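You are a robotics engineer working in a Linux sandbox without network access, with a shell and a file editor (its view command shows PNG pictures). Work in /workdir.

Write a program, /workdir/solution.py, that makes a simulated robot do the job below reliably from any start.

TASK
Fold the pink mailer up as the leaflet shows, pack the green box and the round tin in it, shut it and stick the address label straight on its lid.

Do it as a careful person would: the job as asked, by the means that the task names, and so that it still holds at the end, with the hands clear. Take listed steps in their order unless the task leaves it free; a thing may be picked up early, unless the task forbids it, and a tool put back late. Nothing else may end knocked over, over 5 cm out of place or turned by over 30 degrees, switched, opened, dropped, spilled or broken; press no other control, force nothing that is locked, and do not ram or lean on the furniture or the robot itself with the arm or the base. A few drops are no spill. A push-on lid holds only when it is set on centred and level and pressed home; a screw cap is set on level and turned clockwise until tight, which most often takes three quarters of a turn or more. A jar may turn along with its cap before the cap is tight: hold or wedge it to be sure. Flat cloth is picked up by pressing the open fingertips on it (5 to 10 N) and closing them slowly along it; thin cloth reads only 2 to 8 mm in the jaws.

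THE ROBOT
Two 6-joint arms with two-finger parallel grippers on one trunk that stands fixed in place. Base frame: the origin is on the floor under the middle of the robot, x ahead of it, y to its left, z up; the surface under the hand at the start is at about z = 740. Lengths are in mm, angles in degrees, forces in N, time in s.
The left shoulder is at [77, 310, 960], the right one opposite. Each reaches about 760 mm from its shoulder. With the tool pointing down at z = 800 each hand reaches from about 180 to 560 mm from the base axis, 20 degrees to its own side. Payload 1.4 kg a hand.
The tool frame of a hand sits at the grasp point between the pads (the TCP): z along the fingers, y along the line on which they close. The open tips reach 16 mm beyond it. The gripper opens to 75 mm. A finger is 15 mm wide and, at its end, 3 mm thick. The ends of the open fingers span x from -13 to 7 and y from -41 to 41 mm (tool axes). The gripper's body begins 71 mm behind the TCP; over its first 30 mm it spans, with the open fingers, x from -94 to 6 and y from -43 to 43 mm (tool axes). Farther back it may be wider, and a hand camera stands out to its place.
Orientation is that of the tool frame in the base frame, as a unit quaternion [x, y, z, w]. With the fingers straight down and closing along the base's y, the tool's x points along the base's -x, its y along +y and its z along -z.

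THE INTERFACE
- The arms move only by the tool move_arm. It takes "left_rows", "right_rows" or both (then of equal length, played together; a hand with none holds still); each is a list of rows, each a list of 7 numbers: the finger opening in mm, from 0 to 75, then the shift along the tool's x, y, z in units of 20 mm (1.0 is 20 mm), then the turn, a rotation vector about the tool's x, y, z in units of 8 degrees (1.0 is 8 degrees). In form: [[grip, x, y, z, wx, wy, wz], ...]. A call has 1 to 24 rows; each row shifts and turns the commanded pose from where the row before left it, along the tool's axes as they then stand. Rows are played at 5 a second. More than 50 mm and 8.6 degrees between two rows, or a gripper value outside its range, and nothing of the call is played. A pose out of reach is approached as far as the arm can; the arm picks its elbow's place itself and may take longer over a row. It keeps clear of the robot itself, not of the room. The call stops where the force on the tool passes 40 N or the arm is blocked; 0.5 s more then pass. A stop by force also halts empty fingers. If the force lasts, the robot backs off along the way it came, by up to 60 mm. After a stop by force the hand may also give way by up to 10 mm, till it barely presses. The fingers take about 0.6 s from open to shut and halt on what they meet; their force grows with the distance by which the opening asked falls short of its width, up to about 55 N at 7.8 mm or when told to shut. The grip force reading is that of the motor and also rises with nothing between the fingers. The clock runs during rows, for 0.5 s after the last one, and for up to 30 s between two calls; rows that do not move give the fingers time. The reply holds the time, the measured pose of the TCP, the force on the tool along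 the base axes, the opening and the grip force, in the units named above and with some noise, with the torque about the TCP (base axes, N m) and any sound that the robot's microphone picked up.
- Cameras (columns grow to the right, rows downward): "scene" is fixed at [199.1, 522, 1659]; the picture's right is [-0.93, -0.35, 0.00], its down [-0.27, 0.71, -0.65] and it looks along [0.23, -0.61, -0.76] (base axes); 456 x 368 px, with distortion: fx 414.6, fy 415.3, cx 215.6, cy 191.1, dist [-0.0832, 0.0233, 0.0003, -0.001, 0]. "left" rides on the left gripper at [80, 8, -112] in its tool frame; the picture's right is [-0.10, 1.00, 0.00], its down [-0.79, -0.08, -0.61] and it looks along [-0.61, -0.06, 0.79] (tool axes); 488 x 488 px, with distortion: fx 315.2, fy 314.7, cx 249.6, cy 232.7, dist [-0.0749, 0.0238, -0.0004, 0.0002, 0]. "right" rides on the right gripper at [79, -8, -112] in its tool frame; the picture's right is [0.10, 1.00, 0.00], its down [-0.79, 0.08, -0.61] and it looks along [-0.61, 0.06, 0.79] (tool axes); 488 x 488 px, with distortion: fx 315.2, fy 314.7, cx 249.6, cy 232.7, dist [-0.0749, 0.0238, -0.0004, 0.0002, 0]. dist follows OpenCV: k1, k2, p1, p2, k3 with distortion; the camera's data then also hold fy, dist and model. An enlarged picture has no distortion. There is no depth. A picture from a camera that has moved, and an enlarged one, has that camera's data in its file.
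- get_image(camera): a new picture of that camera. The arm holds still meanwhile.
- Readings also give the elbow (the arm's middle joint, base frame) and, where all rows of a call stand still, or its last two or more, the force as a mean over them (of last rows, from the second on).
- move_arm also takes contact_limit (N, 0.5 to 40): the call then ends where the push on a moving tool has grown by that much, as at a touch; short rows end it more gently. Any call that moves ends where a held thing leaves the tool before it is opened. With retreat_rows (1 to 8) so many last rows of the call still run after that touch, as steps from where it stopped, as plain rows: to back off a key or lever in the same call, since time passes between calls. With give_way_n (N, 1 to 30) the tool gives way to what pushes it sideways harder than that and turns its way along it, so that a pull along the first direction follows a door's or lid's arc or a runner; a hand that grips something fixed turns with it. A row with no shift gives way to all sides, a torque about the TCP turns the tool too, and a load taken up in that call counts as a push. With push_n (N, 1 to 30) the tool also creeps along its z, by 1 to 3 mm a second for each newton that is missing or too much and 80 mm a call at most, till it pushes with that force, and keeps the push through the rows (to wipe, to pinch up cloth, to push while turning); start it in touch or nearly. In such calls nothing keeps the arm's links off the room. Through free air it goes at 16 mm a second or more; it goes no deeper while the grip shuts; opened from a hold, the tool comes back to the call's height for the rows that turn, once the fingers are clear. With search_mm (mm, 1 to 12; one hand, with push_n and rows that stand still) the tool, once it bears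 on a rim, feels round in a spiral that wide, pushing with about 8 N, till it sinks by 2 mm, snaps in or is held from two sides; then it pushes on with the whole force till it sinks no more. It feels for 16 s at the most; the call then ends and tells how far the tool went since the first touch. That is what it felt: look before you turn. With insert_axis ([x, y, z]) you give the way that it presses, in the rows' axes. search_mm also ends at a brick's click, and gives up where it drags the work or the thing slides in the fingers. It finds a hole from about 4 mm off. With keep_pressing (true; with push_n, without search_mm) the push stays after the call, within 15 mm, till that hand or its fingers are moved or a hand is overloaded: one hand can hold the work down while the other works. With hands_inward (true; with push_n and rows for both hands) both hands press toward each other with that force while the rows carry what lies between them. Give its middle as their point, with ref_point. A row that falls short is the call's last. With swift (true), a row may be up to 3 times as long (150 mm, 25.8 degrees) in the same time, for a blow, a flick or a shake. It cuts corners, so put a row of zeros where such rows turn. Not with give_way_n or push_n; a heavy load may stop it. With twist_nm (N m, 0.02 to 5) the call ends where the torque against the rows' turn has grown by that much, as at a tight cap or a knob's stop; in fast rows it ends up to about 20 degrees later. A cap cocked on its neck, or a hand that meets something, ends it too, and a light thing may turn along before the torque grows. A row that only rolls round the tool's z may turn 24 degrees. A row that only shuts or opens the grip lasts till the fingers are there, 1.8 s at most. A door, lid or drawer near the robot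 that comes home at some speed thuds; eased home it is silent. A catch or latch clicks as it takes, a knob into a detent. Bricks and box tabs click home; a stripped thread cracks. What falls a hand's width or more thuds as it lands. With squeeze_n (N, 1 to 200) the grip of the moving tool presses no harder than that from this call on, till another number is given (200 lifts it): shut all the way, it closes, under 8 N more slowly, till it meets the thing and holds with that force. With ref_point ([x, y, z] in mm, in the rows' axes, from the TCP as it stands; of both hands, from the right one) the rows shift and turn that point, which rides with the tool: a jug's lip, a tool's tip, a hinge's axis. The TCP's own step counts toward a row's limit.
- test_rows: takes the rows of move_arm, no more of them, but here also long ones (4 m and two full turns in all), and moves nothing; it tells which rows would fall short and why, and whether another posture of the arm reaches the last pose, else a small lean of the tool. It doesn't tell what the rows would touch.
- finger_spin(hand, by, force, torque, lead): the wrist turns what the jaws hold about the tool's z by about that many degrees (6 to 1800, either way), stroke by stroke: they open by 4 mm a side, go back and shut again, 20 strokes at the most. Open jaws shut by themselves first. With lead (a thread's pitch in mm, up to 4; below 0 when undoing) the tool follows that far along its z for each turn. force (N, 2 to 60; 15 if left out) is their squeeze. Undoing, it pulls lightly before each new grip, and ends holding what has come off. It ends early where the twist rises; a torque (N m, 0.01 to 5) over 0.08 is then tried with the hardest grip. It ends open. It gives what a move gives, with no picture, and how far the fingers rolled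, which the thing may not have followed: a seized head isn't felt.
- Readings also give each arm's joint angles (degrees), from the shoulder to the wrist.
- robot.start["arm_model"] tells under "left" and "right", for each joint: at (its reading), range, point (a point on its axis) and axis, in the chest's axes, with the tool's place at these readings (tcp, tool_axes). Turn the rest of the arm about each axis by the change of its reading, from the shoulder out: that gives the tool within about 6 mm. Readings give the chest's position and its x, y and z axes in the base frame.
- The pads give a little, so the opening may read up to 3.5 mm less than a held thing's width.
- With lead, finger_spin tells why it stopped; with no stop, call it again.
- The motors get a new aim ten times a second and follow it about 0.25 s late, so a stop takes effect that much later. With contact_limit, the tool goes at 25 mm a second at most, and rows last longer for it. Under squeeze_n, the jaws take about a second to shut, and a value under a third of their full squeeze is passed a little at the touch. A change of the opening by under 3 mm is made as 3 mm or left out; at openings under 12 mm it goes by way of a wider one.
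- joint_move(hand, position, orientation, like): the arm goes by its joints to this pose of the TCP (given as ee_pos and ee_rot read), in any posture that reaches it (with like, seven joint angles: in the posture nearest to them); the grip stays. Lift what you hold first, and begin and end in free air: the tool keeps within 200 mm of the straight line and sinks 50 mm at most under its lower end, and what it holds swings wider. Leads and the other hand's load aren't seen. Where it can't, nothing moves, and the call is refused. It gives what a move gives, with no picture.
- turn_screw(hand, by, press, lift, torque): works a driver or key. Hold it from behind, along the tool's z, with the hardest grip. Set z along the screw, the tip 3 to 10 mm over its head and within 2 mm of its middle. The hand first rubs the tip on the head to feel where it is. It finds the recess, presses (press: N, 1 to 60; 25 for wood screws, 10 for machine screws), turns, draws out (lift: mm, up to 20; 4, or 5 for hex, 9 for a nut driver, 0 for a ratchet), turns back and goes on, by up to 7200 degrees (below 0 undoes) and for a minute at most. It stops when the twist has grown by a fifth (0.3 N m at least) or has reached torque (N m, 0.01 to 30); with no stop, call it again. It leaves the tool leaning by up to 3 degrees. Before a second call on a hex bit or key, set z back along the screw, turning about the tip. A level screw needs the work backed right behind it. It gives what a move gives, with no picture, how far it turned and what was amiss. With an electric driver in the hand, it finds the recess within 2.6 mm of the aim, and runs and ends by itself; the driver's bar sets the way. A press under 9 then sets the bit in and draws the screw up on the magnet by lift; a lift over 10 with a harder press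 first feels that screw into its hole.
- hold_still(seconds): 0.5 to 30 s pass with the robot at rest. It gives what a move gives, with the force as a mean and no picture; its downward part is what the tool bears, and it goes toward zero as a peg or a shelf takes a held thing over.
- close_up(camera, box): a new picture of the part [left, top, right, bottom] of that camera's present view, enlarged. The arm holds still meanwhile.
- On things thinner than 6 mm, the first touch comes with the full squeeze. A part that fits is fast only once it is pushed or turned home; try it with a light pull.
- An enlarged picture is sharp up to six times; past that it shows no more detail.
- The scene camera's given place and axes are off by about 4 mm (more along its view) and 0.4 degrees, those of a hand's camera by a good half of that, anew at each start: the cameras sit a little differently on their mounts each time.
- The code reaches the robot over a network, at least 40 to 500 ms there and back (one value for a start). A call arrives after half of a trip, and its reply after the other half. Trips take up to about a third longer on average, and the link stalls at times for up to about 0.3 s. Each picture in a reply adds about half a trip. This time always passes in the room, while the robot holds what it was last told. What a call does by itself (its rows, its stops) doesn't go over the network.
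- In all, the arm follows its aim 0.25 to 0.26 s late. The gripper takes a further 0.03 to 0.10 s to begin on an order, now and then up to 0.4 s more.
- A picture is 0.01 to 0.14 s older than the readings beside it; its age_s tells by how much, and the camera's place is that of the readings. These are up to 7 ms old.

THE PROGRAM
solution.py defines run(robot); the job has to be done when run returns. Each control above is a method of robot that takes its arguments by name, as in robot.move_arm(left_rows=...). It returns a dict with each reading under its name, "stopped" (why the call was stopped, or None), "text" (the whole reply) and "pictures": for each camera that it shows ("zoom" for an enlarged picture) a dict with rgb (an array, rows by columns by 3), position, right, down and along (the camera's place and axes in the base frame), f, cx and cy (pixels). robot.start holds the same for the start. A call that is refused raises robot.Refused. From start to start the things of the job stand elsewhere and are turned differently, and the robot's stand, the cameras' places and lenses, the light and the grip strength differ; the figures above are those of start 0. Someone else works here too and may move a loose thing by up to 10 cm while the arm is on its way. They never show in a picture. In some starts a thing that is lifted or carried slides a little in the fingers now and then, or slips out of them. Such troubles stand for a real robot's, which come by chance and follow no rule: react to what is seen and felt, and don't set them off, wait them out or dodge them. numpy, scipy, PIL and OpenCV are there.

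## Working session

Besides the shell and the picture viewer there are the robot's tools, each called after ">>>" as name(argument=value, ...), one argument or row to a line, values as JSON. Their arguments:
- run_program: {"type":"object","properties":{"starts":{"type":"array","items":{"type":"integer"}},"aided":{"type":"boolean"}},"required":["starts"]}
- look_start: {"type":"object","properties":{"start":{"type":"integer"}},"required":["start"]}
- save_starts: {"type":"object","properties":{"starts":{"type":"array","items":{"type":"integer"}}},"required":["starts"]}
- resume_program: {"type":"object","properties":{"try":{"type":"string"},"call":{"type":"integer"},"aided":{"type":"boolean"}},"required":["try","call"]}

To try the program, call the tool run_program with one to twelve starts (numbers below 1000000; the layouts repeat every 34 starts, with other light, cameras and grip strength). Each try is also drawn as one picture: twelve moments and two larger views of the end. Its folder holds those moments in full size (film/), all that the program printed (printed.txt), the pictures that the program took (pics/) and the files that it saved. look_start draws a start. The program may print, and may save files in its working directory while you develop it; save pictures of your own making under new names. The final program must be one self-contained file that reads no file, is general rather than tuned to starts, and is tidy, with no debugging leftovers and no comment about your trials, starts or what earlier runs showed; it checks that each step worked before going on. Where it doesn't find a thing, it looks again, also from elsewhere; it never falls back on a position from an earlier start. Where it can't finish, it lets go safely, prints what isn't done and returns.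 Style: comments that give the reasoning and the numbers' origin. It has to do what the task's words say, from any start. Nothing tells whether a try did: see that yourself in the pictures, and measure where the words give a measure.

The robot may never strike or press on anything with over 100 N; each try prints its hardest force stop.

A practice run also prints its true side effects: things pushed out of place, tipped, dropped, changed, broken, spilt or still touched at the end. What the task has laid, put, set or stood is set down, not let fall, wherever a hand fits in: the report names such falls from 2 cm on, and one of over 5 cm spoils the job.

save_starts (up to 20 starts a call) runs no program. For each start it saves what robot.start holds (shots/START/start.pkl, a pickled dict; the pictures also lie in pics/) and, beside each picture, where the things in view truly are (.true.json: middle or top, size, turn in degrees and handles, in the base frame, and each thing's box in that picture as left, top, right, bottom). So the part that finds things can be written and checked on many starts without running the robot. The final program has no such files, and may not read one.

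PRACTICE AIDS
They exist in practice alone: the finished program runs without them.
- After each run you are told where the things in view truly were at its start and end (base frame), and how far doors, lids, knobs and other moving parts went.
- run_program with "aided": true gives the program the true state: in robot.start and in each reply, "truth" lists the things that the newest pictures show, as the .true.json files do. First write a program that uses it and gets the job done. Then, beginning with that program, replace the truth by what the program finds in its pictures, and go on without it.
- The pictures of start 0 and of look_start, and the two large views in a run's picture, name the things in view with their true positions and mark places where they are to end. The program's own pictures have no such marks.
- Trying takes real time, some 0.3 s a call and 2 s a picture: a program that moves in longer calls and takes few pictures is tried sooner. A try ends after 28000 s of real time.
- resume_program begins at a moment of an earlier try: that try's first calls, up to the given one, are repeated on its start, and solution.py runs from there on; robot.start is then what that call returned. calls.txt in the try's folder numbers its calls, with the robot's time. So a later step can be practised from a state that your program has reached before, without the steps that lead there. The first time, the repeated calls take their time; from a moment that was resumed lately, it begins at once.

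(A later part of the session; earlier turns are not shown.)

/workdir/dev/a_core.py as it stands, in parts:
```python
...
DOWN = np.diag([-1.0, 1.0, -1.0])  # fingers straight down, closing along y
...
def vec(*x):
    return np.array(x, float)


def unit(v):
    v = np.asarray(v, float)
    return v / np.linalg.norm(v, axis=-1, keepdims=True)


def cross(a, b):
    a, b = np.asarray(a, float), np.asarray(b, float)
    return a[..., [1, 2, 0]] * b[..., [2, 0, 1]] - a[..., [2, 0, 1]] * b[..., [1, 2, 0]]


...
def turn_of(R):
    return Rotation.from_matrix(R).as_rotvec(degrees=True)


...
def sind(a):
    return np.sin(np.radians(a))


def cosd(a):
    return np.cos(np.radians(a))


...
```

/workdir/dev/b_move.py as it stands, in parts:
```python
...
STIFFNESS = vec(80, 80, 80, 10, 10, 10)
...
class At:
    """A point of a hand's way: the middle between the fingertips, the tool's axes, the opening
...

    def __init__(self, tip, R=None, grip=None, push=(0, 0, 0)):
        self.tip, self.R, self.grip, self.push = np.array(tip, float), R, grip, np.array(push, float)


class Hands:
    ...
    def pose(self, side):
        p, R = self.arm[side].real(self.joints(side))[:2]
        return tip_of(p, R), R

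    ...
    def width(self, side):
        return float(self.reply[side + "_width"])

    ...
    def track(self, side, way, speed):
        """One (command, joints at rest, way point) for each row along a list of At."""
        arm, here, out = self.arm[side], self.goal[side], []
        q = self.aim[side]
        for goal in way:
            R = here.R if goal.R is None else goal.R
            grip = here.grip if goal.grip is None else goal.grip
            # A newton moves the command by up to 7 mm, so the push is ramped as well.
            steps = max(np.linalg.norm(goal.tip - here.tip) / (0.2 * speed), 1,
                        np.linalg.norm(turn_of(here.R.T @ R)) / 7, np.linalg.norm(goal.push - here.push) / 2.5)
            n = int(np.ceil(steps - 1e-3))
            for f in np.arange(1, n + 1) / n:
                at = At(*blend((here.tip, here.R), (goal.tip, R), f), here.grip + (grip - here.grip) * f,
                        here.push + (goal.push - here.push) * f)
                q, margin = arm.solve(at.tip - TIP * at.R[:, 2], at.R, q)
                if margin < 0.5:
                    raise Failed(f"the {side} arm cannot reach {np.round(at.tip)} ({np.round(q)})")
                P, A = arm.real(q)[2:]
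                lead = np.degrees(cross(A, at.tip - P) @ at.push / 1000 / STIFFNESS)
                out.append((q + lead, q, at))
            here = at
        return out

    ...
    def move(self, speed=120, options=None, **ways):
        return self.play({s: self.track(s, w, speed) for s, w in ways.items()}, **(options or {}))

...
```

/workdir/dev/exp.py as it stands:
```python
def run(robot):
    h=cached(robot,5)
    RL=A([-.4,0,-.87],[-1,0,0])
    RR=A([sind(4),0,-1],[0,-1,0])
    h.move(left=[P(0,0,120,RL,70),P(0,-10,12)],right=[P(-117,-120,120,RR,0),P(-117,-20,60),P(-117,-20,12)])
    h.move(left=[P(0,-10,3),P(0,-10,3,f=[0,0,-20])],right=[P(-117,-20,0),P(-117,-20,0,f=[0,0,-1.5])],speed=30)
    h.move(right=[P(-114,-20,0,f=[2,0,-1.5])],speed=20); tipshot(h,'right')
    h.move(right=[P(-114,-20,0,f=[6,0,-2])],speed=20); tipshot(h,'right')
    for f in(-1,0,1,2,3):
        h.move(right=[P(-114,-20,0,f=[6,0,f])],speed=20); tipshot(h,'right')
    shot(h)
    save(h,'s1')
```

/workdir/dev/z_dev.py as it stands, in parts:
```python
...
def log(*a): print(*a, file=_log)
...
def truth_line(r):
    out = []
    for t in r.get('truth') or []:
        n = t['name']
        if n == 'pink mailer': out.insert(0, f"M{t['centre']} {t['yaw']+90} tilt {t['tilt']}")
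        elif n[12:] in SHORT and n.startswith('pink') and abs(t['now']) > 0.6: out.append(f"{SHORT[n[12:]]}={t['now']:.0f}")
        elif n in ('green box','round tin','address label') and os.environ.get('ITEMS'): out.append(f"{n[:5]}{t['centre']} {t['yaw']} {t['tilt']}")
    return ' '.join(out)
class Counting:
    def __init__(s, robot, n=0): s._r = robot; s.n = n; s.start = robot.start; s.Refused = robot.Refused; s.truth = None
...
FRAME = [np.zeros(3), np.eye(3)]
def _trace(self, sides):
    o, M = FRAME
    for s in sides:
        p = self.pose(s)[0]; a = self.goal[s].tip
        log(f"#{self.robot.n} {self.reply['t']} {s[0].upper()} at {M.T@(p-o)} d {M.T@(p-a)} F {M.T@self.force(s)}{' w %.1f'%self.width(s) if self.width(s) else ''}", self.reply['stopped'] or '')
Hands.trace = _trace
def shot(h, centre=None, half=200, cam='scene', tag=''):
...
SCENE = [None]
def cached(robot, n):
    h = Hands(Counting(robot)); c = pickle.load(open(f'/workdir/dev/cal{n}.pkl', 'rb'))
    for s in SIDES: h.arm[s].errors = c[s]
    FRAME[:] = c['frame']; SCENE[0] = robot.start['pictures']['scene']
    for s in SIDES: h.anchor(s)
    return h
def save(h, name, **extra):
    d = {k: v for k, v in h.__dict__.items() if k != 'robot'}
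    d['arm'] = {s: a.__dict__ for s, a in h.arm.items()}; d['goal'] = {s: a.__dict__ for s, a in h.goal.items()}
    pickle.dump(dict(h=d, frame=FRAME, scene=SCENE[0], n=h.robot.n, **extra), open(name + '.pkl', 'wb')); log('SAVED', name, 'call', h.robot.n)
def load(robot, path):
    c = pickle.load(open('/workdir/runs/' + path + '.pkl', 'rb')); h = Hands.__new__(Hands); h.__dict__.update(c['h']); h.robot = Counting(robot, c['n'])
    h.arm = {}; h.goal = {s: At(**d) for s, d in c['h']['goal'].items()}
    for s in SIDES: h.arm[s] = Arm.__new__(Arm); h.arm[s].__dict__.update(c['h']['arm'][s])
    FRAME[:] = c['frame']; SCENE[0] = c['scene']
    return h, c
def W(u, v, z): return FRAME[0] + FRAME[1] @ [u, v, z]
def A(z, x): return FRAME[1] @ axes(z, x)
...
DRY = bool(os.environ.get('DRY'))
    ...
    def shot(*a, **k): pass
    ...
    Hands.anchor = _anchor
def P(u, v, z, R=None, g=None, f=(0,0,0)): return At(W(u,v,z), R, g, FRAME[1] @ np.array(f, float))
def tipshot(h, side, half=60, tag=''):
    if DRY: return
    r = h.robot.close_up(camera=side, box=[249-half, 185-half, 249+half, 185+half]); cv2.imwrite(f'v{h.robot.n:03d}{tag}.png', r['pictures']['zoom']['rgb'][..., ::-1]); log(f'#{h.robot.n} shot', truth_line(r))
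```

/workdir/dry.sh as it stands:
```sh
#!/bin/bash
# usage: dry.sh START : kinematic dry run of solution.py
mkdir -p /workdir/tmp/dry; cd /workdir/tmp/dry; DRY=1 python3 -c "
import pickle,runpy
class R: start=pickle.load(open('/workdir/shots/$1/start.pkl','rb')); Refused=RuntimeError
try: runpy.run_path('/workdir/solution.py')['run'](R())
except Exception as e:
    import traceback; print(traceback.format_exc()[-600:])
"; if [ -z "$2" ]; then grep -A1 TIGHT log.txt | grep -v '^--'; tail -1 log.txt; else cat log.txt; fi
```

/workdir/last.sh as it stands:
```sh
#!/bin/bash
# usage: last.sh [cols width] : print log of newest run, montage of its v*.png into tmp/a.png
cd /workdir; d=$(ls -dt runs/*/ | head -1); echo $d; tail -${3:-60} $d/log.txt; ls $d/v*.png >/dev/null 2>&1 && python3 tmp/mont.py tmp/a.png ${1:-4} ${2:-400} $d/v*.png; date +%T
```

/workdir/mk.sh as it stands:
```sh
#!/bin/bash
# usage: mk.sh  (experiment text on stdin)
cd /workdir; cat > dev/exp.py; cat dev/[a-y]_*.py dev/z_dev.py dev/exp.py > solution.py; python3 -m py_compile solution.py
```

```bash
cd /workdir; cat dev/vis0.py; cat tmp/cal.py; cat tmp/mkcal.py; ls runs/005_start5 runs/013_start5; cat runs/013_start5/log.txt; cat tmp/mont.py
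```

```text
from scipy.optimize import least_squares
from scipy.ndimage import map_coordinates
def arc(cu,cv,r,a0,a1,n): return [(cu+r*np.cos(a),cv+r*np.sin(a)) for a in np.radians(np.linspace(a0,a1,n))]
HALF=arc(-111.5,0,10,0,90,5)+[(-111.5,85.5),(-110.3,85.5),(-108.5,110.3),(-94.5,135),(-61,135),(-57,131),(-57,88),(-55.5,92),(-55.5,147),(-51.2,147),(-48.4,209.4),(-38,209.4),(-36,212.5),(-20,212.5),(-18,209.4),(18,209.4),(20,212.5),(36,212.5),(38,209.4),(48.4,209.4),(51.2,147),(55.5,147),(55.5,92),(57,88),(57,131),(61,135),(94.5,135),(108.5,110.3),(110.3,85.5),(111.8,85.5),(111.8,77.5),(114,77.5),(115.5,84),(119,92),(126,102),(136,110.5),(147,118.5),(159,126),(193,126),(209,77.5),(216,77.5),(216,72.5)]+arc(250,54,18.5,90,0,7)+[(268.5,0)]
OUT=np.array(HALF+[(u,-v) for u,v in HALF[-2:0:-1]])
SLOTS=[np.array([(a*17,b*79.6),(a*40,b*79.6),(a*40,b*84.4),(a*17,b*84.4)]) for a in(1,-1) for b in(1,-1)]
def samples(poly,step,hole=False,trim=2):
    P=[];N=[];I=[]
    ar=np.sum(poly[:,0]*np.roll(poly[:,1],-1)-poly[:,1]*np.roll(poly[:,0],-1)); sg=np.sign(ar)*(-1 if hole else 1)
    for i,(a,b) in enumerate(zip(poly,np.roll(poly,-1,0))):
        L=np.linalg.norm(b-a)
        if L<4.5: continue
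        d=(b-a)/L; n=max(1,int(L/step))
        for t in trim+(np.arange(n)+.5)/n*(L-2*trim): P.append(a+d*t);N.append(sg*np.array([d[1],-d[0]]));I.append(i)
    return np.array(P),np.array(N),np.array(I)
def proj(p,C,c,X):
    d=(X-c)@C; z=np.maximum(d[...,2],1e-3); x=d[...,0]/z; y=d[...,1]/z
    if 'dist' in p:
        k=p['dist']; r2=np.minimum(x*x+y*y,2); f=1+k[0]*r2+k[1]*r2*r2
        x,y=x*f+2*k[2]*x*y+k[3]*(r2+2*x*x), y*f+k[2]*(r2+2*y*y)+2*k[3]*x*y
    return np.stack([p['f']*x+p['cx'],p.get('fy',p['f'])*y+p['cy']],-1)
def cam(p): return Rot.from_matrix(np.array([p['right'],p['down'],p['along']]).T).as_matrix(),np.array(p['position'],float)
def pinkness(rgb):
    f=rgb.astype('f4'); return f[...,0]-f[...,1]
import sys
for f in('base0','kin0','vis0'): exec(open(f'dev/{f}.py').read())
run,sn,o,yaw=sys.argv[1],sys.argv[2],np.array(eval(sys.argv[3])),float(sys.argv[4])
st=pickle.load(open(f'shots/{sn}/start.pkl','rb')); L=pickle.load(open(f'runs/{run}/log.pkl','rb'))
P,N,I=samples(OUT,5); keep=~((np.abs(np.abs(P[:,0])-56)<2)&(np.abs(P[:,1])<137))&~(np.abs(P[:,1])>211); P,N,I=P[keep],N[keep],I[keep]
nout=len(P)
for s in SLOTS:
    p,n,i=samples(s,5,True); P=np.vstack([P,p]);N=np.vstack([N,n]);I=np.r_[I,i+200]
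M=rz(yaw); X=np.c_[P,0*P[:,0]]@M.T+o; NX=np.c_[N,0*P[:,0]]@M.T
res=[]; segs={}
for j,l in enumerate(L):
    p=l['pic']; C0,c0=cam(p); pk=pinkness(p['rgb']); H,W=pk.shape
    lvl=np.percentile(pk[pk>25],60); mask=(pk>lvl*.45)
    dark=cv2.erode((p['rgb'].max(2)<90).astype('u1'),np.ones((7,7),'u1')); dark=cv2.dilate(dark,np.ones((13,13),'u1'))
    def pose(x): return Rot.from_rotvec(x[:3],degrees=True).as_matrix()@C0,c0+x[3:]
    sm=cv2.GaussianBlur(mask.astype('f4'),(0,0),2)
    def score(x):
        C,c=pose(x); a=proj(p,C,c,X[:nout:2]-4*NX[:nout:2]); b=proj(p,C,c,X[:nout:2]+4*NX[:nout:2])
        return (map_coordinates(sm,a.T[::-1],order=0)-map_coordinates(sm,b.T[::-1],order=0,cval=1)).clip(0).sum()
    g=np.arange(-7,7.1,1.4); cand=[np.r_[C0@[a,b,c],0,0,0] for a in g for b in g for c in(-4,0,4)]
    x=max(cand,key=score)
    for rng in(14,10,6,4,2.5,2):
        C,c=pose(x); a=proj(p,C,c,X); t=proj(p,C,c,X+np.cross([0,0,1],NX))-a; n=np.c_[t[:,1],-t[:,0]]; n/=np.linalg.norm(n,axis=1)[:,None]
        n*=np.sign(((proj(p,C,c,X+NX)-a)*n).sum(1))[:,None]
        ts=np.arange(-rng-1,rng+1.01,.25); pts=a[:,None]+ts[None,:,None]*n[:,None]
        v=map_coordinates(p['rgb'][...,0].astype('f4')*.5+pk,pts.reshape(-1,2).T[::-1],order=1).reshape(len(a),-1)
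        gr=v[:,:-8]-v[:,8:]; k=gr.argmax(1); gm=gr.max(1)
        w=np.clip(gr-.6*gm[:,None],0,None)*(np.abs(np.arange(gr.shape[1])[None]-k[:,None])<8); d=(w*ts[4:-4]).sum(1)/(w.sum(1)+1e-6)
        ok=(gm>25)&(a.min(1)>3)&(a[:,0]<W-4)&(a[:,1]<H-4)&(map_coordinates(dark,a.T[::-1],order=0)==0)&(map_coordinates(sm,(a-3*n).T[::-1],order=1)>.4)
        tgt=a+d[:,None]*n
        def r(x):
            C,c=pose(x); return np.r_[((proj(p,C,c,X[ok])-tgt[ok])*n[ok]).sum(1),x[:3]/20,x[3:]/60]
        s=least_squares(r,x,loss='cauchy',f_scale=rng/5); x=s.x
    e=r(x)[:-6]; cov=np.linalg.inv(s.jac.T@s.jac)*.1
    for i,ee,sc in zip(I[ok],e,np.linalg.norm(proj(p,C,c,X+NX)-a,axis=1)[ok]):
        if abs(ee)<2.5: segs.setdefault(i,[]).append(-ee/sc)
    C,c=pose(x); h=l['cam']
    if h!='scene':
        tp=np.array(l['read'][h+'_ee_pos']); dp=c+C@C0.T@(tp-c0)-tp
        res.append(dict(h=h,x=x,C=C,c=c,C0=C0,c0=c0,read=l['read'],cov=cov,n=ok.sum(),e=np.median(abs(e)),X=X[ok],tgt=tgt[ok],nn=n[ok],pic={k:v for k,v in p.items() if k!='rgb'}))
    else: dp=0
    if j%3==0: print(h,ok.sum(),'%.2f'%np.median(abs(e)),x[:3],'cam',x[3:],'tcp',dp,'sd',np.sqrt(np.diag(cov))[3:])
n=len(HALF)
print([(int(i),tuple(OUT[i].round(1).tolist()),round(float(np.median(segs[i]+segs.get(len(OUT)-1-i,[]))),2)) for i in sorted(segs) if i<n-1], [(int(i),round(float(np.median(segs[i])),2)) for i in sorted(segs) if i>=200])
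pickle.dump(res,open(f'tmp/res{sn}.pkl','wb'))
import pickle
exec(open('dev/a_core.py').read()); np.set_printoptions(precision=2,suppress=True,linewidth=200)
for sn,o,yaw in(('14',[321,-39.2,740],4.4),('5',[338,-79.3,740],2.2)):
  st=pickle.load(open(f'shots/{sn}/start.pkl','rb')); res=pickle.load(open(f'tmp/res{sn}.pkl','rb')); out={'frame':[np.array(o,float),rz(yaw)]}
  for h in SIDES:
    k=Arm(st,h); D=[r for r in res if r['h']==h and r['n']>60 and r['e']<.3]
    for r in D:
        r['q']=np.array(r['read'][h+'_joint angles'])[Arm.USED]; r['fk']=k.chain(r['q'])[:2]; r['tau']=k.gravity(r['q'])
        r['W']=np.linalg.cholesky(np.linalg.inv(r['cov']+np.diag([.1]*3+[.4]*3)**2)).T
    def err(x,r):
        p,R,_,_=k.real(r['q'],x,r['tau']); p0,R0=r['fk']
        C=R@turn(x[24:27])@R0.T@r['C0']; c=p+R@(R0.T@(r['c0']-p0)+x[27:30])
        return np.r_[turn_of(r['C']@C.T),r['c']-c]
    s=least_squares(lambda x:np.r_[np.concatenate([r['W']@err(x,r) for r in D]),(x-Arm.USUAL)/Arm.SPREAD],Arm.USUAL,loss='soft_l1')
    E=np.array([err(s.x,r) for r in D]); print(sn,h,np.sqrt((E**2).mean(0)),s.x[18:]); out[h]=s.x
  pickle.dump(out,open(f'dev/cal{sn}.pkl','wb'))
runs/005_start5:
calls.txt
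film
film.png
log.pkl
pics
printed.txt
solution.py

runs/013_start5:
calls.txt
film
film.png
log.txt
pics
printed.txt
s1.pkl
solution.py
v007.png
v009.png
v011.png
v013.png
v015.png
v017.png
v019.png
    TIGHT body 12 arms 38
#3 6.0 L at [21.7 54.  14.5] d [ 1.7 -1.   2.5] F [-0.7  0.3  1.2] 
#3 6.0 R at [-115.8  -44.3   12.4] d [1.2 0.7 0.4] F [ 0.2 -2.4  1.5] 
    TIGHT body 10 arms 38
#4 8.2 L at [18.8 57.   0.6] d [-1.2  2.  -2.4] F [-1.2  0.  13.8] 
#4 8.2 R at [-115.6  -45.2   -0.2] d [ 1.4 -0.2 -0.2] F [0.2 0.8 2.7] 
#5 9.2 R at [-111.1  -46.3    0.9] d [ 2.9 -1.3  0.9] F [-3.5 -0.9 -1.8] 
#6 10.2 R at [-100.3  -43.5    2.3] d [13.7  1.5  2.3] F [-5.9 -1.3  0.8] 
#7 shot  M[345.0, -79.0, 741.0] 6.0 tilt 0
#8 11.4 R at [-80.2 -33.4  12.7] d [33.5 11.6  7.7] F [ 0.3  1.1 -2.6] 
#9 shot  M[346.0, -79.0, 741.0] 7.0 tilt 0
#10 12.6 R at [-73.6 -29.5  17.5] d [39.5 15.5  7.6] F [ 0.4  0.2 -1. ] 
#11 shot  M[346.0, -79.0, 741.0] 7.0 tilt 0
#12 14.2 R at [-71.6 -29.7  26.8] d [38.8 15.3  7.3] F [-0.5  0.8 -1.6] 
#13 shot  M[346.0, -79.0, 741.0] 7.0 tilt 0
#14 15.5 R at [-90.4 -39.1  29.6] d [15.6  5.9  1.1] F [-2.7 -3.6 -0.3] 
#15 shot  M[346.0, -79.0, 741.0] 7.0 tilt 0
#16 17.1 R at [-84.3 -42.5  38.6] d [12.2  2.5 -1.7] F [ 0.   0.7 -2.1] 
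#17 shot  M[346.0, -79.0, 741.0] 7.0 tilt 0
#18 18.7 R at [-77.  -43.   47.5] d [ 7.   2.  -1.8] F [-1.1 -0.5 -0.2] 
#19 shot  M[346.0, -79.0, 741.0] 7.0 tilt 0
SAVED s1 call 19
import sys,cv2,numpy as np
out,cols,w=sys.argv[1],int(sys.argv[2]),int(sys.argv[3]); fs=sys.argv[4:]
ims=[cv2.imread(f) for f in fs]; ims=[cv2.resize(i,(w,int(i.shape[0]*w/i.shape[1])),interpolation=cv2.INTER_AREA if w<i.shape[1] else cv2.INTER_CUBIC) for i in ims]
h=max(i.shape[0] for i in ims); ims=[cv2.copyMakeBorder(i,0,h-i.shape[0],0,0,0) for i in ims]
for i,f in zip(ims,fs): cv2.putText(i,f.split('/')[-1][:-4],(3,14),0,.5,(0,255,255),1)
while len(ims)%cols: ims.append(np.zeros_like(ims[0]))
cv2.imwrite(out,np.vstack([np.hstack(ims[r:r+cols]) for r in range(0,len(ims),cols)]))
```

View /workdir/start0/pics/000_scene.png

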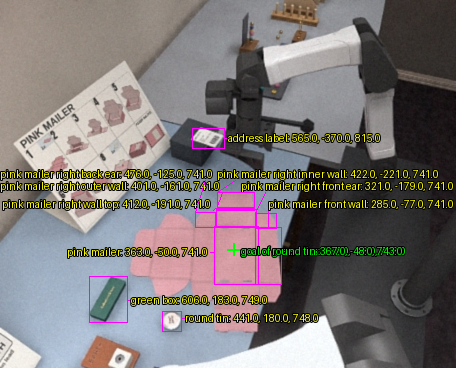

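```bash
cd /workdir; ./mk.sh <<'E'
def run(robot):
    h=cached(robot,5)
    RL=A([0,0,-1],[0,1,0])
    RR=A([sind(8),0,-1],[0,-1,0])
    h.move(left=[P(15,0,120,RL,50),P(15,0,12)],right=[P(-117,-120,120,RR,0),P(-117,-20,60),P(-117,-20,12)])
    h.move(left=[P(15,0,3),P(15,0,3,f=[0,0,-22])],right=[P(-117,-20,0),P(-117,-20,0,f=[0,0,-1.5])],speed=30)
    save(h,'s0')
    h.move(right=[P(-113,-20,0,f=[2,0,-1.5])],speed=20); tipshot(h,'right')
    h.move(left=[P(15,0,3,f=[-4,0,-22])],right=[P(-113,-20,0,f=[6,0,-2])],speed=20); tipshot(h,'right')
    for f in(-1,0,1,2,3,4):
        h.move(right=[P(-113,-20,0,f=[6,0,f])],speed=20); tipshot(h,'right')
    shot(h)
    save(h,'s1')
E
./dry.sh 5 all
```

```text
    TIGHT body 1 arms -37
#1 l [15. -0. 12.] q [ 57.  64.  53.  58.  90. -28.] r [-117.  -20.   12.] q [ 64.  21. 134.  19. 101. -31.]
    TIGHT body 0 arms 16
#2 l [15. -0.  3.] q [ 57.  72.  56.  52.  87. -28.] r [-117.  -20.    0.] q [ 64.  24. 134.  16. 101. -31.]
SAVED s0 call 2
    TIGHT body 11 arms 10
#3 r [-113.  -20.    0.] q [ 63.  24. 133.  14. 103. -32.]
    TIGHT body 18 arms -3
#4 l [15. -0.  3.] q [ 59.  72.  57.  55.  83. -27.] r [-113.  -20.    0.] q [ 63.  24. 133.  12. 106. -33.]
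    TIGHT body 25 arms -3
#5 r [-113.  -20.    0.] q [ 63.  24. 133.  12. 106. -33.]
    TIGHT body 26 arms -4
#6 r [-113.  -20.    0.] q [ 63.  23. 133.  12. 107. -33.]
    TIGHT body 27 arms -4
#7 r [-113.  -20.    0.] q [ 63.  23. 132.  12. 107. -33.]
    TIGHT body 27 arms -5
#8 r [-113.  -20.    0.] q [ 63.  23. 132.  12. 107. -33.]
    TIGHT body 28 arms -5
#9 r [-113.  -20.    0.] q [ 63.  23. 132.  12. 107. -33.]
    TIGHT body 29 arms -5
#10 r [-113.  -20.    0.] q [ 63.  23. 132.  12. 108. -33.]
SAVED s1 call 10
```

```bash
cd /workdir; python3 - <<'E'
s=open('dev/b_move.py').read()
s=s.replace('''    def __init__(self, tip, R=None, grip=None, push=(0, 0, 0)):
        self.tip, self.R, self.grip, self.push = np.array(tip, float), R, grip, np.array(push, float)''','''    def __init__(self, tip, R=None, grip=None, push=(0, 0, 0), twist=(0, 0, 0)):
        self.tip, self.R, self.grip = np.array(tip, float), R, grip
        self.push, self.twist = np.array(push, float), np.array(twist, float)''')
s=s.replace('''here.push + (goal.push - here.push) * f)''','''here.push + (goal.push - here.push) * f, here.twist + (goal.twist - here.twist) * f)''')
s=s.replace('''np.degrees(cross(A, at.tip - P) @ at.push / 1000 / STIFFNESS)''','''np.degrees((cross(A, at.tip - P) @ at.push + A @ at.twist) / 1000 / STIFFNESS)''')
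open('dev/b_move.py','w').write(s)
s=open('dev/z_dev.py').read()
s=s.replace('''def P(u, v, z, R=None, g=None, f=(0,0,0)): return At(W(u,v,z), R, g, FRAME[1] @ np.array(f, float))''','''def P(u, v, z, R=None, g=None, f=(0,0,0), t=(0,0,0)): return At(W(u,v,z), R, g, FRAME[1] @ np.array(f, float), FRAME[1] @ np.array(t, float))''')
s=s.replace('''p = self.pose(s)[0]; a = self.goal[s].tip''','''p, Rr = self.pose(s); a = self.goal[s].tip''').replace('''d {M.T@(p-a)} F''','''d {M.T@(p-a)} r {M.T@turn_of(Rr@self.goal[s].R.T)} F''').replace("""' w %.1f'%self.width(s) if""","""' w %.1f g %.1f'%(self.width(s),self.reply[s+'_grip_force']) if""")
open('dev/z_dev.py','w').write(s)
E
./mk.sh <<'E'
def run(robot):
    h=cached(robot,5)
    v=-30; L=57.5; d=14.5
    def st(th,g,N,lift):
        inner=vec(-54+d,v,2.8); edge=vec(-54-L*cosd(th),v,0.3+L*sind(th))
        y=unit(edge-inner); R=A([-y[2],0,y[0]],[0,-1,0]); mid=(inner+edge)/2
        f1=vec(0,0,-N); f2=vec(sind(th),0,cosd(th))*lift
        return P(*mid,R,g,f1+f2,cross(inner-mid,f1)+cross(edge-mid,f2))
    R=A([sind(2),0,-1],[0,-1,0])
    h.move(right=[P(-77,v-60,120,R,75),P(-77,v,60),P(-77,v,12)])
    h.move(right=[P(-77,v,1.5),P(-77,v,1.5,f=[0,0,-16],t=[0,16*20,0])],speed=30); shot(h,cam='right')
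    save(h,'s0')
    h.move(right=[st(0,62,14,-2)]*4,options=dict(squeeze_n=7)); shot(h,cam='right')
    for th in(0,5,12,25,40,60):
        h.move(right=[st(th,40,14,2)],speed=40); shot(h,cam='right')
    shot(h)
    save(h,'s1')
E
./dry.sh 5 all
```

```text
    TIGHT body 38 arms -6
#1 r [-77. -30.  12.] q [ 54.  25. 126.  25.  96. -42.]
#2 r [-77.  -30.    1.5] q [ 54.  30. 128.  21.  91. -41.]
SAVED s0 call 2
#3 r [-75.5 -30.    1.5] q [ 53.  30. 128.  22.  91. -42.]
#4 r [-75.5 -30.    1.5] q [ 53.  30. 128.  23.  91. -42.]
#5 r [-75.4 -30.    4.1] q [ 52.  31. 124.  26.  89. -44.]
#6 r [-74.9 -30.    7.5] q [ 49.  34. 119.  32.  86. -47.]
#7 r [-72.8 -30.   13.7] q [ 45.  40. 109.  42.  81. -53.]
#8 r [-68.8 -30.   20. ] q [ 41.  49.  95.  53.  77. -60.]
#9 r [-61.1 -30.   26.4] q [ 37.  66.  72.  72.  72. -71.]
SAVED s1 call 9
```

```bash
cd /workdir; cat >> dev/z_dev.py <<'E'
def park(s): return At(vec(280, 340 if s=='left' else -340, 950), DOWN, 75)
E
sed -i "s/h.move(right=\[P(-77,v-60,120,R,75)/h.move(left=[park('left')],right=[P(-77,v-60,120,R,75)/" dev/exp.py; cp dev/exp.py tmp/e.py; ./mk.sh < tmp/e.py; ./dry.sh 5
```

```text
SAVED s1 call 9
```

>>> run_program(
  starts=[5],
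  aided=true,
)

```text
start 5: the program ran to its end; ended at 18 s after 20 calls; force stops 0; side effects: mo mailer is still touched; picture: runs/015_start5/film.png
truly, at the start (base frame, mm): pink mailer middle [338.0, -79.0, 741.0], turned -88.0 degrees; green box middle [502.0, 187.0, 749.0], turned -137.0 degrees; pink mailer inside top [342.0, -79.0, 743.0], turned -88.0 degrees; round tin middle [325.0, 218.0, 748.0], turned -100.0 degrees; address label middle [443.0, -295.0, 815.0], turned -103.0 degrees; pink mailer left front ear middle [252.0, 26.0, 741.0], turned to -0.0 degrees (shut 90.0, open 0.0); pink mailer left wall top middle [332.0, 70.0, 741.0], turned to 0.0 degrees (shut 90.0, open 0.0); pink mailer left inner wall middle [331.0, 102.0, 741.0], turned to 0.0 degrees (shut 90.0, open 0.0); pink mailer left outer wall middle [333.0, 38.0, 741.0], turned to -0.0 degrees (shut 90.0, open 0.0); pink mailer right front ear middle [260.0, -191.0, 741.0], turned to -0.0 degrees (shut 90.0, open 0.0); pink mailer right outer wall middle [342.0, -197.0, 741.0], turned to -0.0 degrees (shut 90.0, open 0.0); pink mailer front wall middle [255.0, -82.0, 741.0], turned to 0.0 degrees (shut 90.0, open 0.0); pink mailer right wall top middle [343.0, -229.0, 741.0], turned to 0.0 degrees (shut 90.0, open 0.0); pink mailer left back ear middle [415.0, 32.0, 741.0], turned to 0.0 degrees (shut 90.0, open 0.0); pink mailer right inner wall middle [344.0, -261.0, 741.0], turned to 0.0 degrees (shut 90.0, open 0.0); pink mailer right back ear middle [423.0, -185.0, 741.0], turned to 0.0 degrees (shut 90.0, open 0.0)
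truly, at the end (base frame, mm): pink mailer middle [332.0, -79.0, 741.0], turned -88.0 degrees; green box middle [502.0, 187.0, 749.0], turned -137.0 degrees; pink mailer inside top [336.0, -79.0, 743.0], turned -88.0 degrees; round tin middle [325.0, 218.0, 748.0], turned -100.0 degrees; address label middle [443.0, -295.0, 815.0], turned -103.0 degrees; pink mailer front wall middle [249.0, -81.0, 742.0], turned to 1.7 degrees (shut 90.0, open 0.0); pink mailer right front ear middle [254.0, -190.0, 742.0], turned to 0.0 degrees (shut 90.0, open 0.0); pink mailer right outer wall middle [336.0, -196.0, 741.0], turned to 0.0 degrees (shut 90.0, open 0.0); pink mailer right wall top middle [337.0, -228.0, 742.0], turned to -0.0 degrees (shut 90.0, open 0.0); pink mailer back wall middle [415.0, -76.0, 742.0], turned to -0.0 degrees (shut 90.0, open 0.0); pink mailer left front ear middle [247.0, 27.0, 742.0], turned to 0.0 degrees (shut 90.0, open 0.0); pink mailer right back ear middle [417.0, -185.0, 742.0], turned to 0.0 degrees (shut 90.0, open 0.0); pink mailer left outer wall middle [328.0, 39.0, 742.0], turned to 0.0 degrees (shut 90.0, open 0.0); pink mailer right inner wall middle [338.0, -260.0, 742.0], turned to -0.0 degrees (shut 90.0, open 0.0); pink mailer left wall top middle [327.0, 71.0, 742.0], turned to -0.0 degrees (shut 90.0, open 0.0); pink mailer left back ear middle [410.0, 32.0, 742.0], turned to -0.0 degrees (shut 90.0, open 0.0)
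truly, parts that move: pink mailer left front ear turns from 90 (shut) to 0 (open) degrees: -0 at the start, -0 to -0 on the way, 0 at the end; pink mailer left wall top turns from 90 (shut) to 0 (open) degrees: 0 at the start, 0 to 0 on the way, -0 at the end; pink mailer left inner wall turns from 90 (shut) to 0 (open) degrees: 0 at the start, 0 to 0 on the way, 0 at the end; pink mailer left outer wall turns from 90 (shut) to 0 (open) degrees: -0 at the start, -0 to -0 on the way, 0 at the end; pink mailer right front ear turns from 90 (shut) to 0 (open) degrees: -0 at the start, -0 to -0 on the way, 0 at the end; pink mailer right outer wall turns from 90 (shut) to 0 (open) degrees: -0 at the start, -0 to -0 on the way, 0 at the end; pink mailer front wall turns from 90 (shut) to 0 (open) degrees: 0 at the start, 0 to 11.3 on the way, 1.7 at the end; pink mailer right wall top turns from 90 (shut) to 0 (open) degrees: 0 at the start, 0 to 0 on the way, -0 at the end
```

```bash
cd /workdir; ./last.sh 5 300
```

```text
runs/015_start5/
#3 6.2 L at [-41.5 421.8 212.5] d [0.4 0.6 2.5] r [ 0.2 -0.2  0. ] F [-1.   0.1  0.8] w 75.0 g 0.0 
#3 6.2 R at [-76.5 -29.6  12.1] d [0.5 0.4 0.1] r [ 0.  -0.4  0.2] F [ 0.  -1.8  1.7] w 75.0 g 0.1 
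#4 8.6 R at [-79.6 -27.8  -0.9] d [-2.6  2.2 -2.4] r [0.4 0.5 0.4] F [ 0.7  1.3 14.3] w 75.0 g 0.1 
#5 shot  M[338.0, -79.0, 741.0] 2.0 tilt 0
SAVED s0 call 5
#6 10.2 R at [-78.5 -28.8  -1.1] d [-3.   1.2 -2.6] r [0.3 0.6 0.2] F [-0.8  0.5 13.7] w 70.5 g 7.3 
#7 shot  M[337.0, -79.0, 741.0] 2.0 tilt 0
#8 11.4 R at [-78.8 -29.2  -1. ] d [-3.3  0.8 -2.6] r [0.3 0.6 0.3] F [ 0.7  2.  10.2] w 70.6 g 6.8 
#9 shot  M[337.0, -79.0, 741.0] 2.0 tilt 0
#10 12.3 R at [-78.4 -29.2   1.8] d [-3.   0.8 -2.3] r [0.  0.3 0.2] F [-1.6 -1.3  8.3] w 70.5 g 6.4 
#11 shot  M[337.0, -79.0, 741.0] 2.0 tilt 0 F=5
#12 13.3 R at [-76.8 -29.    4.7] d [-2.   1.  -2.9] r [-0.1 -0.2  0.3] F [-3.5 -0.8  8.8] w 70.1 g 5.5 
#13 shot  M[337.0, -79.0, 741.0] 2.0 tilt 0 F=11
#14 15.3 R at [-69.  -26.8   8.2] d [ 3.8  3.2 -5.5] r [ 0.6 -1.   0.8] F [-3.2 -3.2  9.5] w 50.1 g 0.0 
#15 shot  M[333.0, -79.0, 741.0] 2.0 tilt 0 F=2
#16 16.5 R at [-63.5 -28.1  10.5] d [ 5.3  1.9 -9.6] r [ 0.7 -1.6  0.8] F [-6.6 -2.6  9.6] w 40.3 g 0.1 
#17 shot  M[332.0, -79.0, 741.0] 2.0 tilt 0 F=2
#18 17.9 R at [-58.3 -28.7  14.8] d [  2.8   1.3 -11.7] r [ 0.9 -1.6  0.9] F [-10.   -3.3  10.8] w 40.0 g 0.1 
#19 shot  M[332.0, -79.0, 741.0] 2.0 tilt 0 F=2
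#20 shot  M[332.0, -79.0, 741.0] 2.0 tilt 0 F=2
SAVED s1 call 20
10:46:24
```

View /workdir/tmp/a.png

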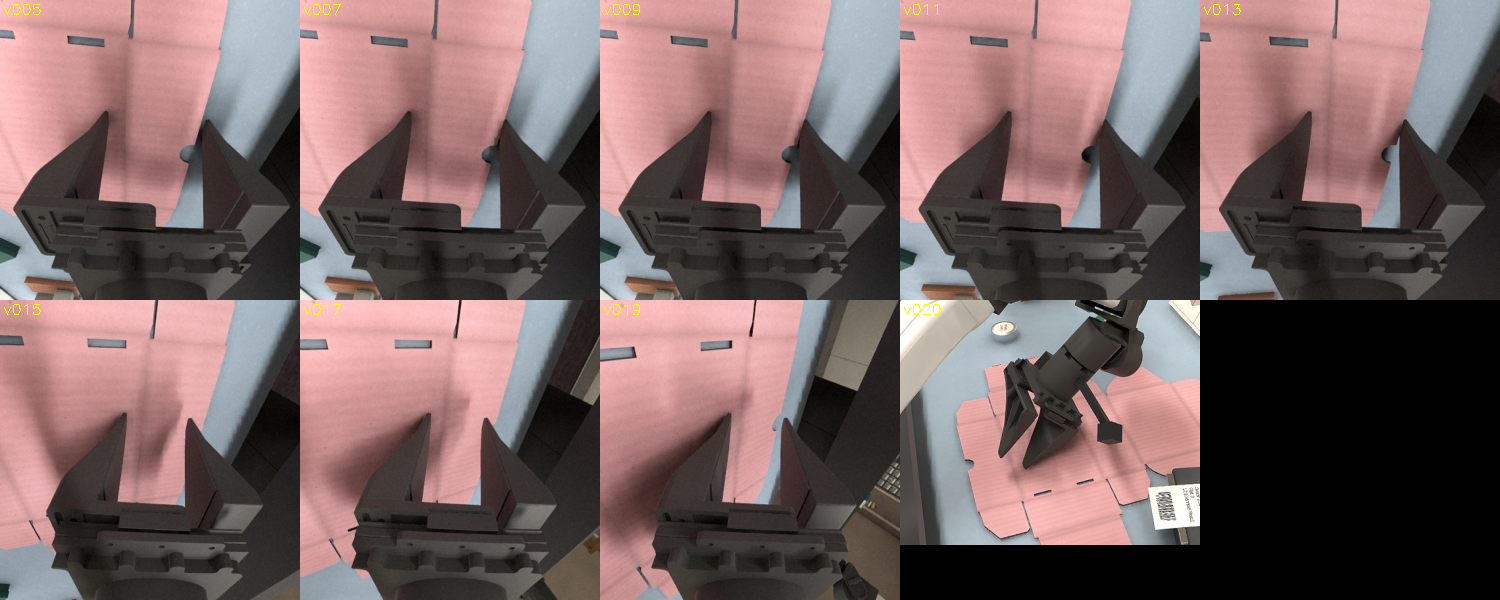

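```bash
cd /workdir; cat >> dev/z_dev.py <<'E'
def peek(h, tag=''):
    if DRY: return
    r = h.robot.close_up(camera='scene', box=_box(h, 170)); cv2.imwrite(f'v{h.robot.n:03d}{tag}.png', r['pictures']['zoom']['rgb'][..., ::-1]); log(f'#{h.robot.n}   >>', truth_line(r))
def _box(h, half):
    sc = SCENE[0]; d = np.array([sc['right'], sc['down'], sc['along']]) @ (FRAME[0] + [0,0,40] - sc['position'])
    x, y, w = sc['cx'] + sc['f']*d[0]/d[2], sc['cy'] + sc['f']*d[1]/d[2], sc['f']*half/d[2]
    return [max(0,x-w), max(0,y-w*.8), min(455,x+w), min(367,y+w*.8)]
E
./mk.sh <<'E'
def run(robot):
    h=cached(robot,5)
    v=-30; L=57.5; d=13.5
    def st(th,g,N,lift):
        inner=vec(-54+d,v,2.8); edge=vec(-54-L*cosd(th),v,0.3+L*sind(th))
        y=unit(edge-inner); R=A([-y[2],0,y[0]],[0,-1,0]); mid=(inner+edge)/2
        f1=vec(0,0,-N); f2=vec(sind(th),0,cosd(th))*lift
        return P(*mid,R,g,f1+f2,cross(inner-mid,f1)+cross(edge-mid,f2))
    R=A([sind(2),0,-1],[0,-1,0])
    h.move(left=[park('left')],right=[P(-77,v-60,120,R,75),P(-77,v,60),P(-77,v,12)])
    h.move(right=[P(-76,v,1.5),P(-76,v,1.5,f=[0,0,-26],t=[0,26*25,0])],speed=30)
    h.move(right=[st(0,55,24,-2)]*4,options=dict(squeeze_n=14)); peek(h)
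    for th in(5,12,20,30,45,60):
        h.move(right=[st(th,40,24,2)],speed=40); peek(h)
    save(h,'s1')
E
./dry.sh 5
```

```text
    TIGHT body 11 arms 99
#2 r [-76.  -30.    1.5] q [ 54.  32. 129.  21.  88. -41.]
SAVED s1 call 9
```

>>> run_program(
  starts=[5],
  aided=true,
)

```text
start 5: the program ran to its end; ended at 20 s after 19 calls; force stops 0; side effects: mo mailer front is still touched; picture: runs/016_start5/film.png
truly, at the start (base frame, mm): pink mailer middle [338.0, -79.0, 741.0], turned -88.0 degrees; green box middle [502.0, 187.0, 749.0], turned -137.0 degrees; pink mailer inside top [342.0, -79.0, 743.0], turned -88.0 degrees; round tin middle [325.0, 218.0, 748.0], turned -100.0 degrees; address label middle [443.0, -295.0, 815.0], turned -103.0 degrees; pink mailer left front ear middle [252.0, 26.0, 741.0], turned to -0.0 degrees (shut 90.0, open 0.0); pink mailer left wall top middle [332.0, 70.0, 741.0], turned to 0.0 degrees (shut 90.0, open 0.0); pink mailer left inner wall middle [331.0, 102.0, 741.0], turned to 0.0 degrees (shut 90.0, open 0.0); pink mailer left outer wall middle [333.0, 38.0, 741.0], turned to -0.0 degrees (shut 90.0, open 0.0); pink mailer right front ear middle [260.0, -191.0, 741.0], turned to -0.0 degrees (shut 90.0, open 0.0); pink mailer right outer wall middle [342.0, -197.0, 741.0], turned to -0.0 degrees (shut 90.0, open 0.0); pink mailer front wall middle [255.0, -82.0, 741.0], turned to 0.0 degrees (shut 90.0, open 0.0); pink mailer right wall top middle [343.0, -229.0, 741.0], turned to 0.0 degrees (shut 90.0, open 0.0); pink mailer left back ear middle [415.0, 32.0, 741.0], turned to 0.0 degrees (shut 90.0, open 0.0); pink mailer right inner wall middle [344.0, -261.0, 741.0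], turned to 0.0 degrees (shut 90.0, open 0.0); pink mailer right back ear middle [423.0, -185.0, 741.0], turned to 0.0 degrees (shut 90.0, open 0.0)
truly, at the end (base frame, mm): pink mailer middle [344.0, -78.0, 741.0], turned -88.0 degrees; green box middle [502.0, 187.0, 749.0], turned -137.0 degrees; pink mailer inside top [348.0, -78.0, 743.0], turned -88.0 degrees; round tin middle [325.0, 218.0, 748.0], turned -100.0 degrees; address label middle [443.0, -295.0, 815.0], turned -103.0 degrees; pink mailer front wall middle [272.0, -81.0, 764.0], turned to 50.8 degrees (shut 90.0, open 0.0); pink mailer right front ear middle [278.0, -190.0, 763.0], turned to 0.0 degrees (shut 90.0, open 0.0); pink mailer right outer wall middle [349.0, -196.0, 742.0], turned to 0.2 degrees (shut 90.0, open 0.0); pink mailer left front ear middle [268.0, 27.0, 763.0], turned to 0.0 degrees (shut 90.0, open 0.0); pink mailer right wall top middle [351.0, -228.0, 742.0], turned to -0.0 degrees (shut 90.0, open 0.0); pink mailer back wall middle [428.0, -75.0, 742.0], turned to -0.0 degrees (shut 90.0, open 0.0); pink mailer left outer wall middle [339.0, 39.0, 742.0], turned to 0.1 degrees (shut 90.0, open 0.0); pink mailer right back ear middle [431.0, -183.0, 742.0], turned to 0.0 degrees (shut 90.0, open 0.0); pink mailer right inner wall middle [352.0, -260.0, 742.0], turned to -0.0 degrees (shut 90.0, open 0.0); pink mailer left wall top middle [338.0, 71.0, 742.0], turned to -0.0 degrees (shut 90.0, open 0.0); pink mailer left back ear middle [421.0, 34.0, 742.0], turned to 0.0 degrees (shut 90.0, open 0.0)
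truly, parts that move: pink mailer left front ear turns from 90 (shut) to 0 (open) degrees: -0 at the start, -0 to -0 on the way, 0 at the end; pink mailer left wall top turns from 90 (shut) to 0 (open) degrees: 0 at the start, 0 to 0 on the way, -0 at the end; pink mailer left inner wall turns from 90 (shut) to 0 (open) degrees: 0 at the start, 0 to 0 on the way, 0 at the end; pink mailer left outer wall turns from 90 (shut) to 0 (open) degrees: -0 at the start, -0 to 0.1 on the way, 0.1 at the end; pink mailer right front ear turns from 90 (shut) to 0 (open) degrees: -0 at the start, -0 to -0 on the way, 0 at the end; pink mailer right outer wall turns from 90 (shut) to 0 (open) degrees: -0 at the start, -0 to 0.2 on the way, 0.2 at the end; pink mailer front wall turns from 90 (shut) to 0 (open) degrees: 0 at the start, 0 to 50.8 on the way, 50.8 at the end; pink mailer right wall top turns from 90 (shut) to 0 (open) degrees: 0 at the start, 0 to 0 on the way, -0 at the end
```

```bash
cd /workdir; ./last.sh 4 300
```

```text
runs/016_start5/
#3 6.2 L at [-41.5 421.8 212.5] d [0.4 0.6 2.5] r [ 0.2 -0.2  0. ] F [-1.   0.1  0.8] w 75.0 g 0.0 
#3 6.2 R at [-76.5 -29.6  12.1] d [0.5 0.4 0.1] r [ 0.  -0.4  0.2] F [ 0.  -1.8  1.7] w 75.0 g 0.1 
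    TIGHT body 11 arms 99
#4 9.4 R at [-79.2 -27.   -1.5] d [-3.2  3.  -3. ] r [0.7 0.8 0.4] F [-3.5 -0.8 22.7] w 75.0 g 0.1 
    ! right hand out of reach, approached as far as the arm can: row 1 (row 1: the arm would meet the robot's body; short by 3.0 mm and 1.0 degrees)
#5 10.3 R at [-80.  -26.9  -1.9] d [-4.   3.1 -3.5] r [0.5 0.8 0.5] F [-3.4 -1.7 23. ] w 71.2 g 14.2 
#7   >> M[343.0, -79.0, 742.0] 2.0 tilt 0 F=1
#8 14.2 R at [-81.8 -27.1   1.2] d [-5.9  2.9 -2.9] r [0.7 0.8 0.2] F [-1.4  0.6 19.2] w 48.4 g 13.4 
#9   >> M[344.0, -78.0, 741.0] 2.0 tilt 0 F=4
#10 15.2 R at [-79.3 -26.7   4.6] d [-3.9  3.3 -2.9] r [0.7 0.8 0.1] F [-4.4 -0.3 21.3] w 48.4 g 12.9 
#11   >> M[344.0, -78.0, 741.0] 2.0 tilt 0 F=10
#12 16.1 R at [-77.7 -27.    7.8] d [-3.5  3.  -3.6] r [0.6 0.4 0.1] F [-4.6 -0.5 19.6] w 48.4 g 13.2 
#13   >> M[344.0, -78.0, 741.0] 2.0 tilt 0 F=17
#14 17.3 R at [-75.4 -27.5  11.9] d [-3.3  2.5 -4. ] r [0.3 0.3 0.2] F [-5.7 -2.4 20. ] w 48.4 g 12.8 
#15   >> M[344.0, -78.0, 741.0] 2.0 tilt 0 F=25
#16 18.5 R at [-69.  -28.5  16.9] d [-1.4  1.5 -4.9] r [ 0.2 -0.1  0.3] F [-1.7  0.4 19.4] w 48.2 g 12.3 
#17   >> M[344.0, -78.0, 741.0] 2.0 tilt 0 F=38
#18 19.8 R at [-63.6 -28.9  21.1] d [-1.9  1.1 -5.3] r [ 0.1 -0.4  0.4] F [-9.  -1.4 22.3] w 48.2 g 12.5 
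#19   >> M[344.0, -78.0, 741.0] 2.0 tilt 0 F=51
SAVED s1 call 19
10:48:19
```

```bash
cd /workdir; ./mk.sh <<'E'
def run(robot):
    h,c=load(robot,'016_start5/s1')
    g=h.goal['right']
    peek(h)
    h.move(right=[At(g.tip,g.R,75,g.push,g.twist)]*3); peek(h)
    h.robot.hold_still(seconds=5); peek(h)
    h.move(right=[At(g.tip+[0,0,3],g.R,75),At(g.tip+[30,0,60],g.R,75)]); peek(h)
    h.robot.hold_still(seconds=20); peek(h)
    save(h,'s2')
E
```

```text
(no output)
```

>>> resume_program(
  try="runs/016_start5",
  call=19,
  aided=true,
)

```text
start 5: the program crashed; ended at 28 s after 5 calls; force stops 0; side effects: mo mailer is still touched; picture: runs/017_start5/film.png
truly, at the start (base frame, mm): pink mailer middle [338.0, -79.0, 741.0], turned -88.0 degrees; green box middle [502.0, 187.0, 749.0], turned -137.0 degrees; pink mailer inside top [342.0, -79.0, 743.0], turned -88.0 degrees; round tin middle [325.0, 218.0, 748.0], turned -100.0 degrees; address label middle [443.0, -295.0, 815.0], turned -103.0 degrees; pink mailer left front ear middle [252.0, 26.0, 741.0], turned to -0.0 degrees (shut 90.0, open 0.0); pink mailer left wall top middle [332.0, 70.0, 741.0], turned to 0.0 degrees (shut 90.0, open 0.0); pink mailer left inner wall middle [331.0, 102.0, 741.0], turned to 0.0 degrees (shut 90.0, open 0.0); pink mailer left outer wall middle [333.0, 38.0, 741.0], turned to -0.0 degrees (shut 90.0, open 0.0); pink mailer right front ear middle [260.0, -191.0, 741.0], turned to -0.0 degrees (shut 90.0, open 0.0); pink mailer right outer wall middle [342.0, -197.0, 741.0], turned to -0.0 degrees (shut 90.0, open 0.0); pink mailer front wall middle [255.0, -82.0, 741.0], turned to 0.0 degrees (shut 90.0, open 0.0); pink mailer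 right wall top middle [343.0, -229.0, 741.0], turned to 0.0 degrees (shut 90.0, open 0.0); pink mailer left back ear middle [415.0, 32.0, 741.0], turned to 0.0 degrees (shut 90.0, open 0.0); pink mailer right inner wall middle [344.0, -261.0, 741.0], turned to 0.0 degrees (shut 90.0, open 0.0); pink mailer right back ear middle [423.0, -185.0, 741.0], turned to 0.0 degrees (shut 90.0, open 0.0)
truly, at the end (base frame, mm): pink mailer middle [345.0, -78.0, 742.0], turned -88.0 degrees; green box middle [502.0, 187.0, 749.0], turned -137.0 degrees; pink mailer inside top [349.0, -78.0, 743.0], turned -88.0 degrees; round tin middle [325.0, 218.0, 748.0], turned -100.0 degrees; address label middle [443.0, -295.0, 815.0], turned -103.0 degrees; pink mailer front wall middle [264.0, -82.0, 752.0], turned to 21.4 degrees (shut 90.0, open 0.0); pink mailer right front ear middle [270.0, -190.0, 752.0], turned to 0.0 degrees (shut 90.0, open 0.0); pink mailer right outer wall middle [350.0, -196.0, 742.0], turned to 0.2 degrees (shut 90.0, open 0.0); pink mailer left front ear middle [260.0, 27.0, 752.0], turned to 0.0 degrees (shut 90.0, open 0.0); pink mailer right wall top middle [351.0, -228.0, 742.0], turned to -0.0 degrees (shut 90.0, open 0.0); pink mailer back wall middle [428.0, -75.0, 742.0], turned to -0.1 degrees (shut 90.0, open 0.0); pink mailer left outer wall middle [340.0, 39.0, 742.0], turned to 0.1 degrees (shut 90.0, open 0.0); pink mailer right inner wall middle [352.0, -260.0, 742.0], turned to -0.0 degrees (shut 90.0, open 0.0); pink mailer right back ear middle [431.0, -183.0, 742.0], turned to 0.0 degrees (shut 90.0, open 0.0); pink mailer left wall top middle [338.0, 71.0, 742.0], turned to -0.0 degrees (shut 90.0, open 0.0); pink mailer left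 back ear middle [421.0, 34.0, 742.0], turned to 0.0 degrees (shut 90.0, open 0.0)
truly, parts that move: pink mailer left front ear turns from 90 (shut) to 0 (open) degrees: -0 at the start, -0 to -0 on the way, 0 at the end; pink mailer left wall top turns from 90 (shut) to 0 (open) degrees: 0 at the start, 0 to 0 on the way, -0 at the end; pink mailer left inner wall turns from 90 (shut) to 0 (open) degrees: 0 at the start, 0 to 0 on the way, 0 at the end; pink mailer left outer wall turns from 90 (shut) to 0 (open) degrees: -0 at the start, -0 to 0.1 on the way, 0.1 at the end; pink mailer right front ear turns from 90 (shut) to 0 (open) degrees: -0 at the start, -0 to -0 on the way, 0 at the end; pink mailer right outer wall turns from 90 (shut) to 0 (open) degrees: -0 at the start, -0 to 0.2 on the way, 0.2 at the end; pink mailer front wall turns from 90 (shut) to 0 (open) degrees: 0 at the start, 0 to 50.8 on the way, 21.4 at the end; pink mailer right wall top turns from 90 (shut) to 0 (open) degrees: 0 at the start, 0 to 0 on the way, -0 at the end
Traceback (most recent call last):
  File "solution.py", line 385, in run
    h.move(right=[At(g.tip+[0,0,3],g.R,75),At(g.tip+[30,0,60],g.R,75)]); peek(h)
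    ~~~~~~^^^^^^^^^^^^^^^^^^^^^^^^^^^^^^^^^^^^^^^^^^^^^^^^^^^^^^^^^^^^^
  File "solution.py", line 237, in move
    return self.play({s: self.track(s, w, speed) for s, w in ways.items()}, **(options or {}))
                         ~~~~~~~~~~^^^^^^^^^^^^^
  File "solution.py", line 204, in track
    raise Failed(f"the {side} arm cannot reach {np.round(at.tip)} ({np.round(q)})")
<run_path>.Failed: the right arm cannot reach [ 288. -112.  788.] ([ 36.  63.  67.  91.  70. -69.])
```

```bash
cd /workdir; ./last.sh 3 400
```

```text
runs/017_start5/
#20   >> M[344.0, -78.0, 741.0] 2.0 tilt 0 F=51
#21 21.5 R at [-66.8 -28.1  26.3] d [-5.1  1.9 -0.2] r [ 0.4  1.2 -0.3] F [-3.   1.3 21.7] w 73.1 g 0.1 
#22   >> M[344.0, -78.0, 742.0] 2.0 tilt 0 F=21
#24   >> M[345.0, -78.0, 742.0] 2.0 tilt 0 F=21
10:50:19
```

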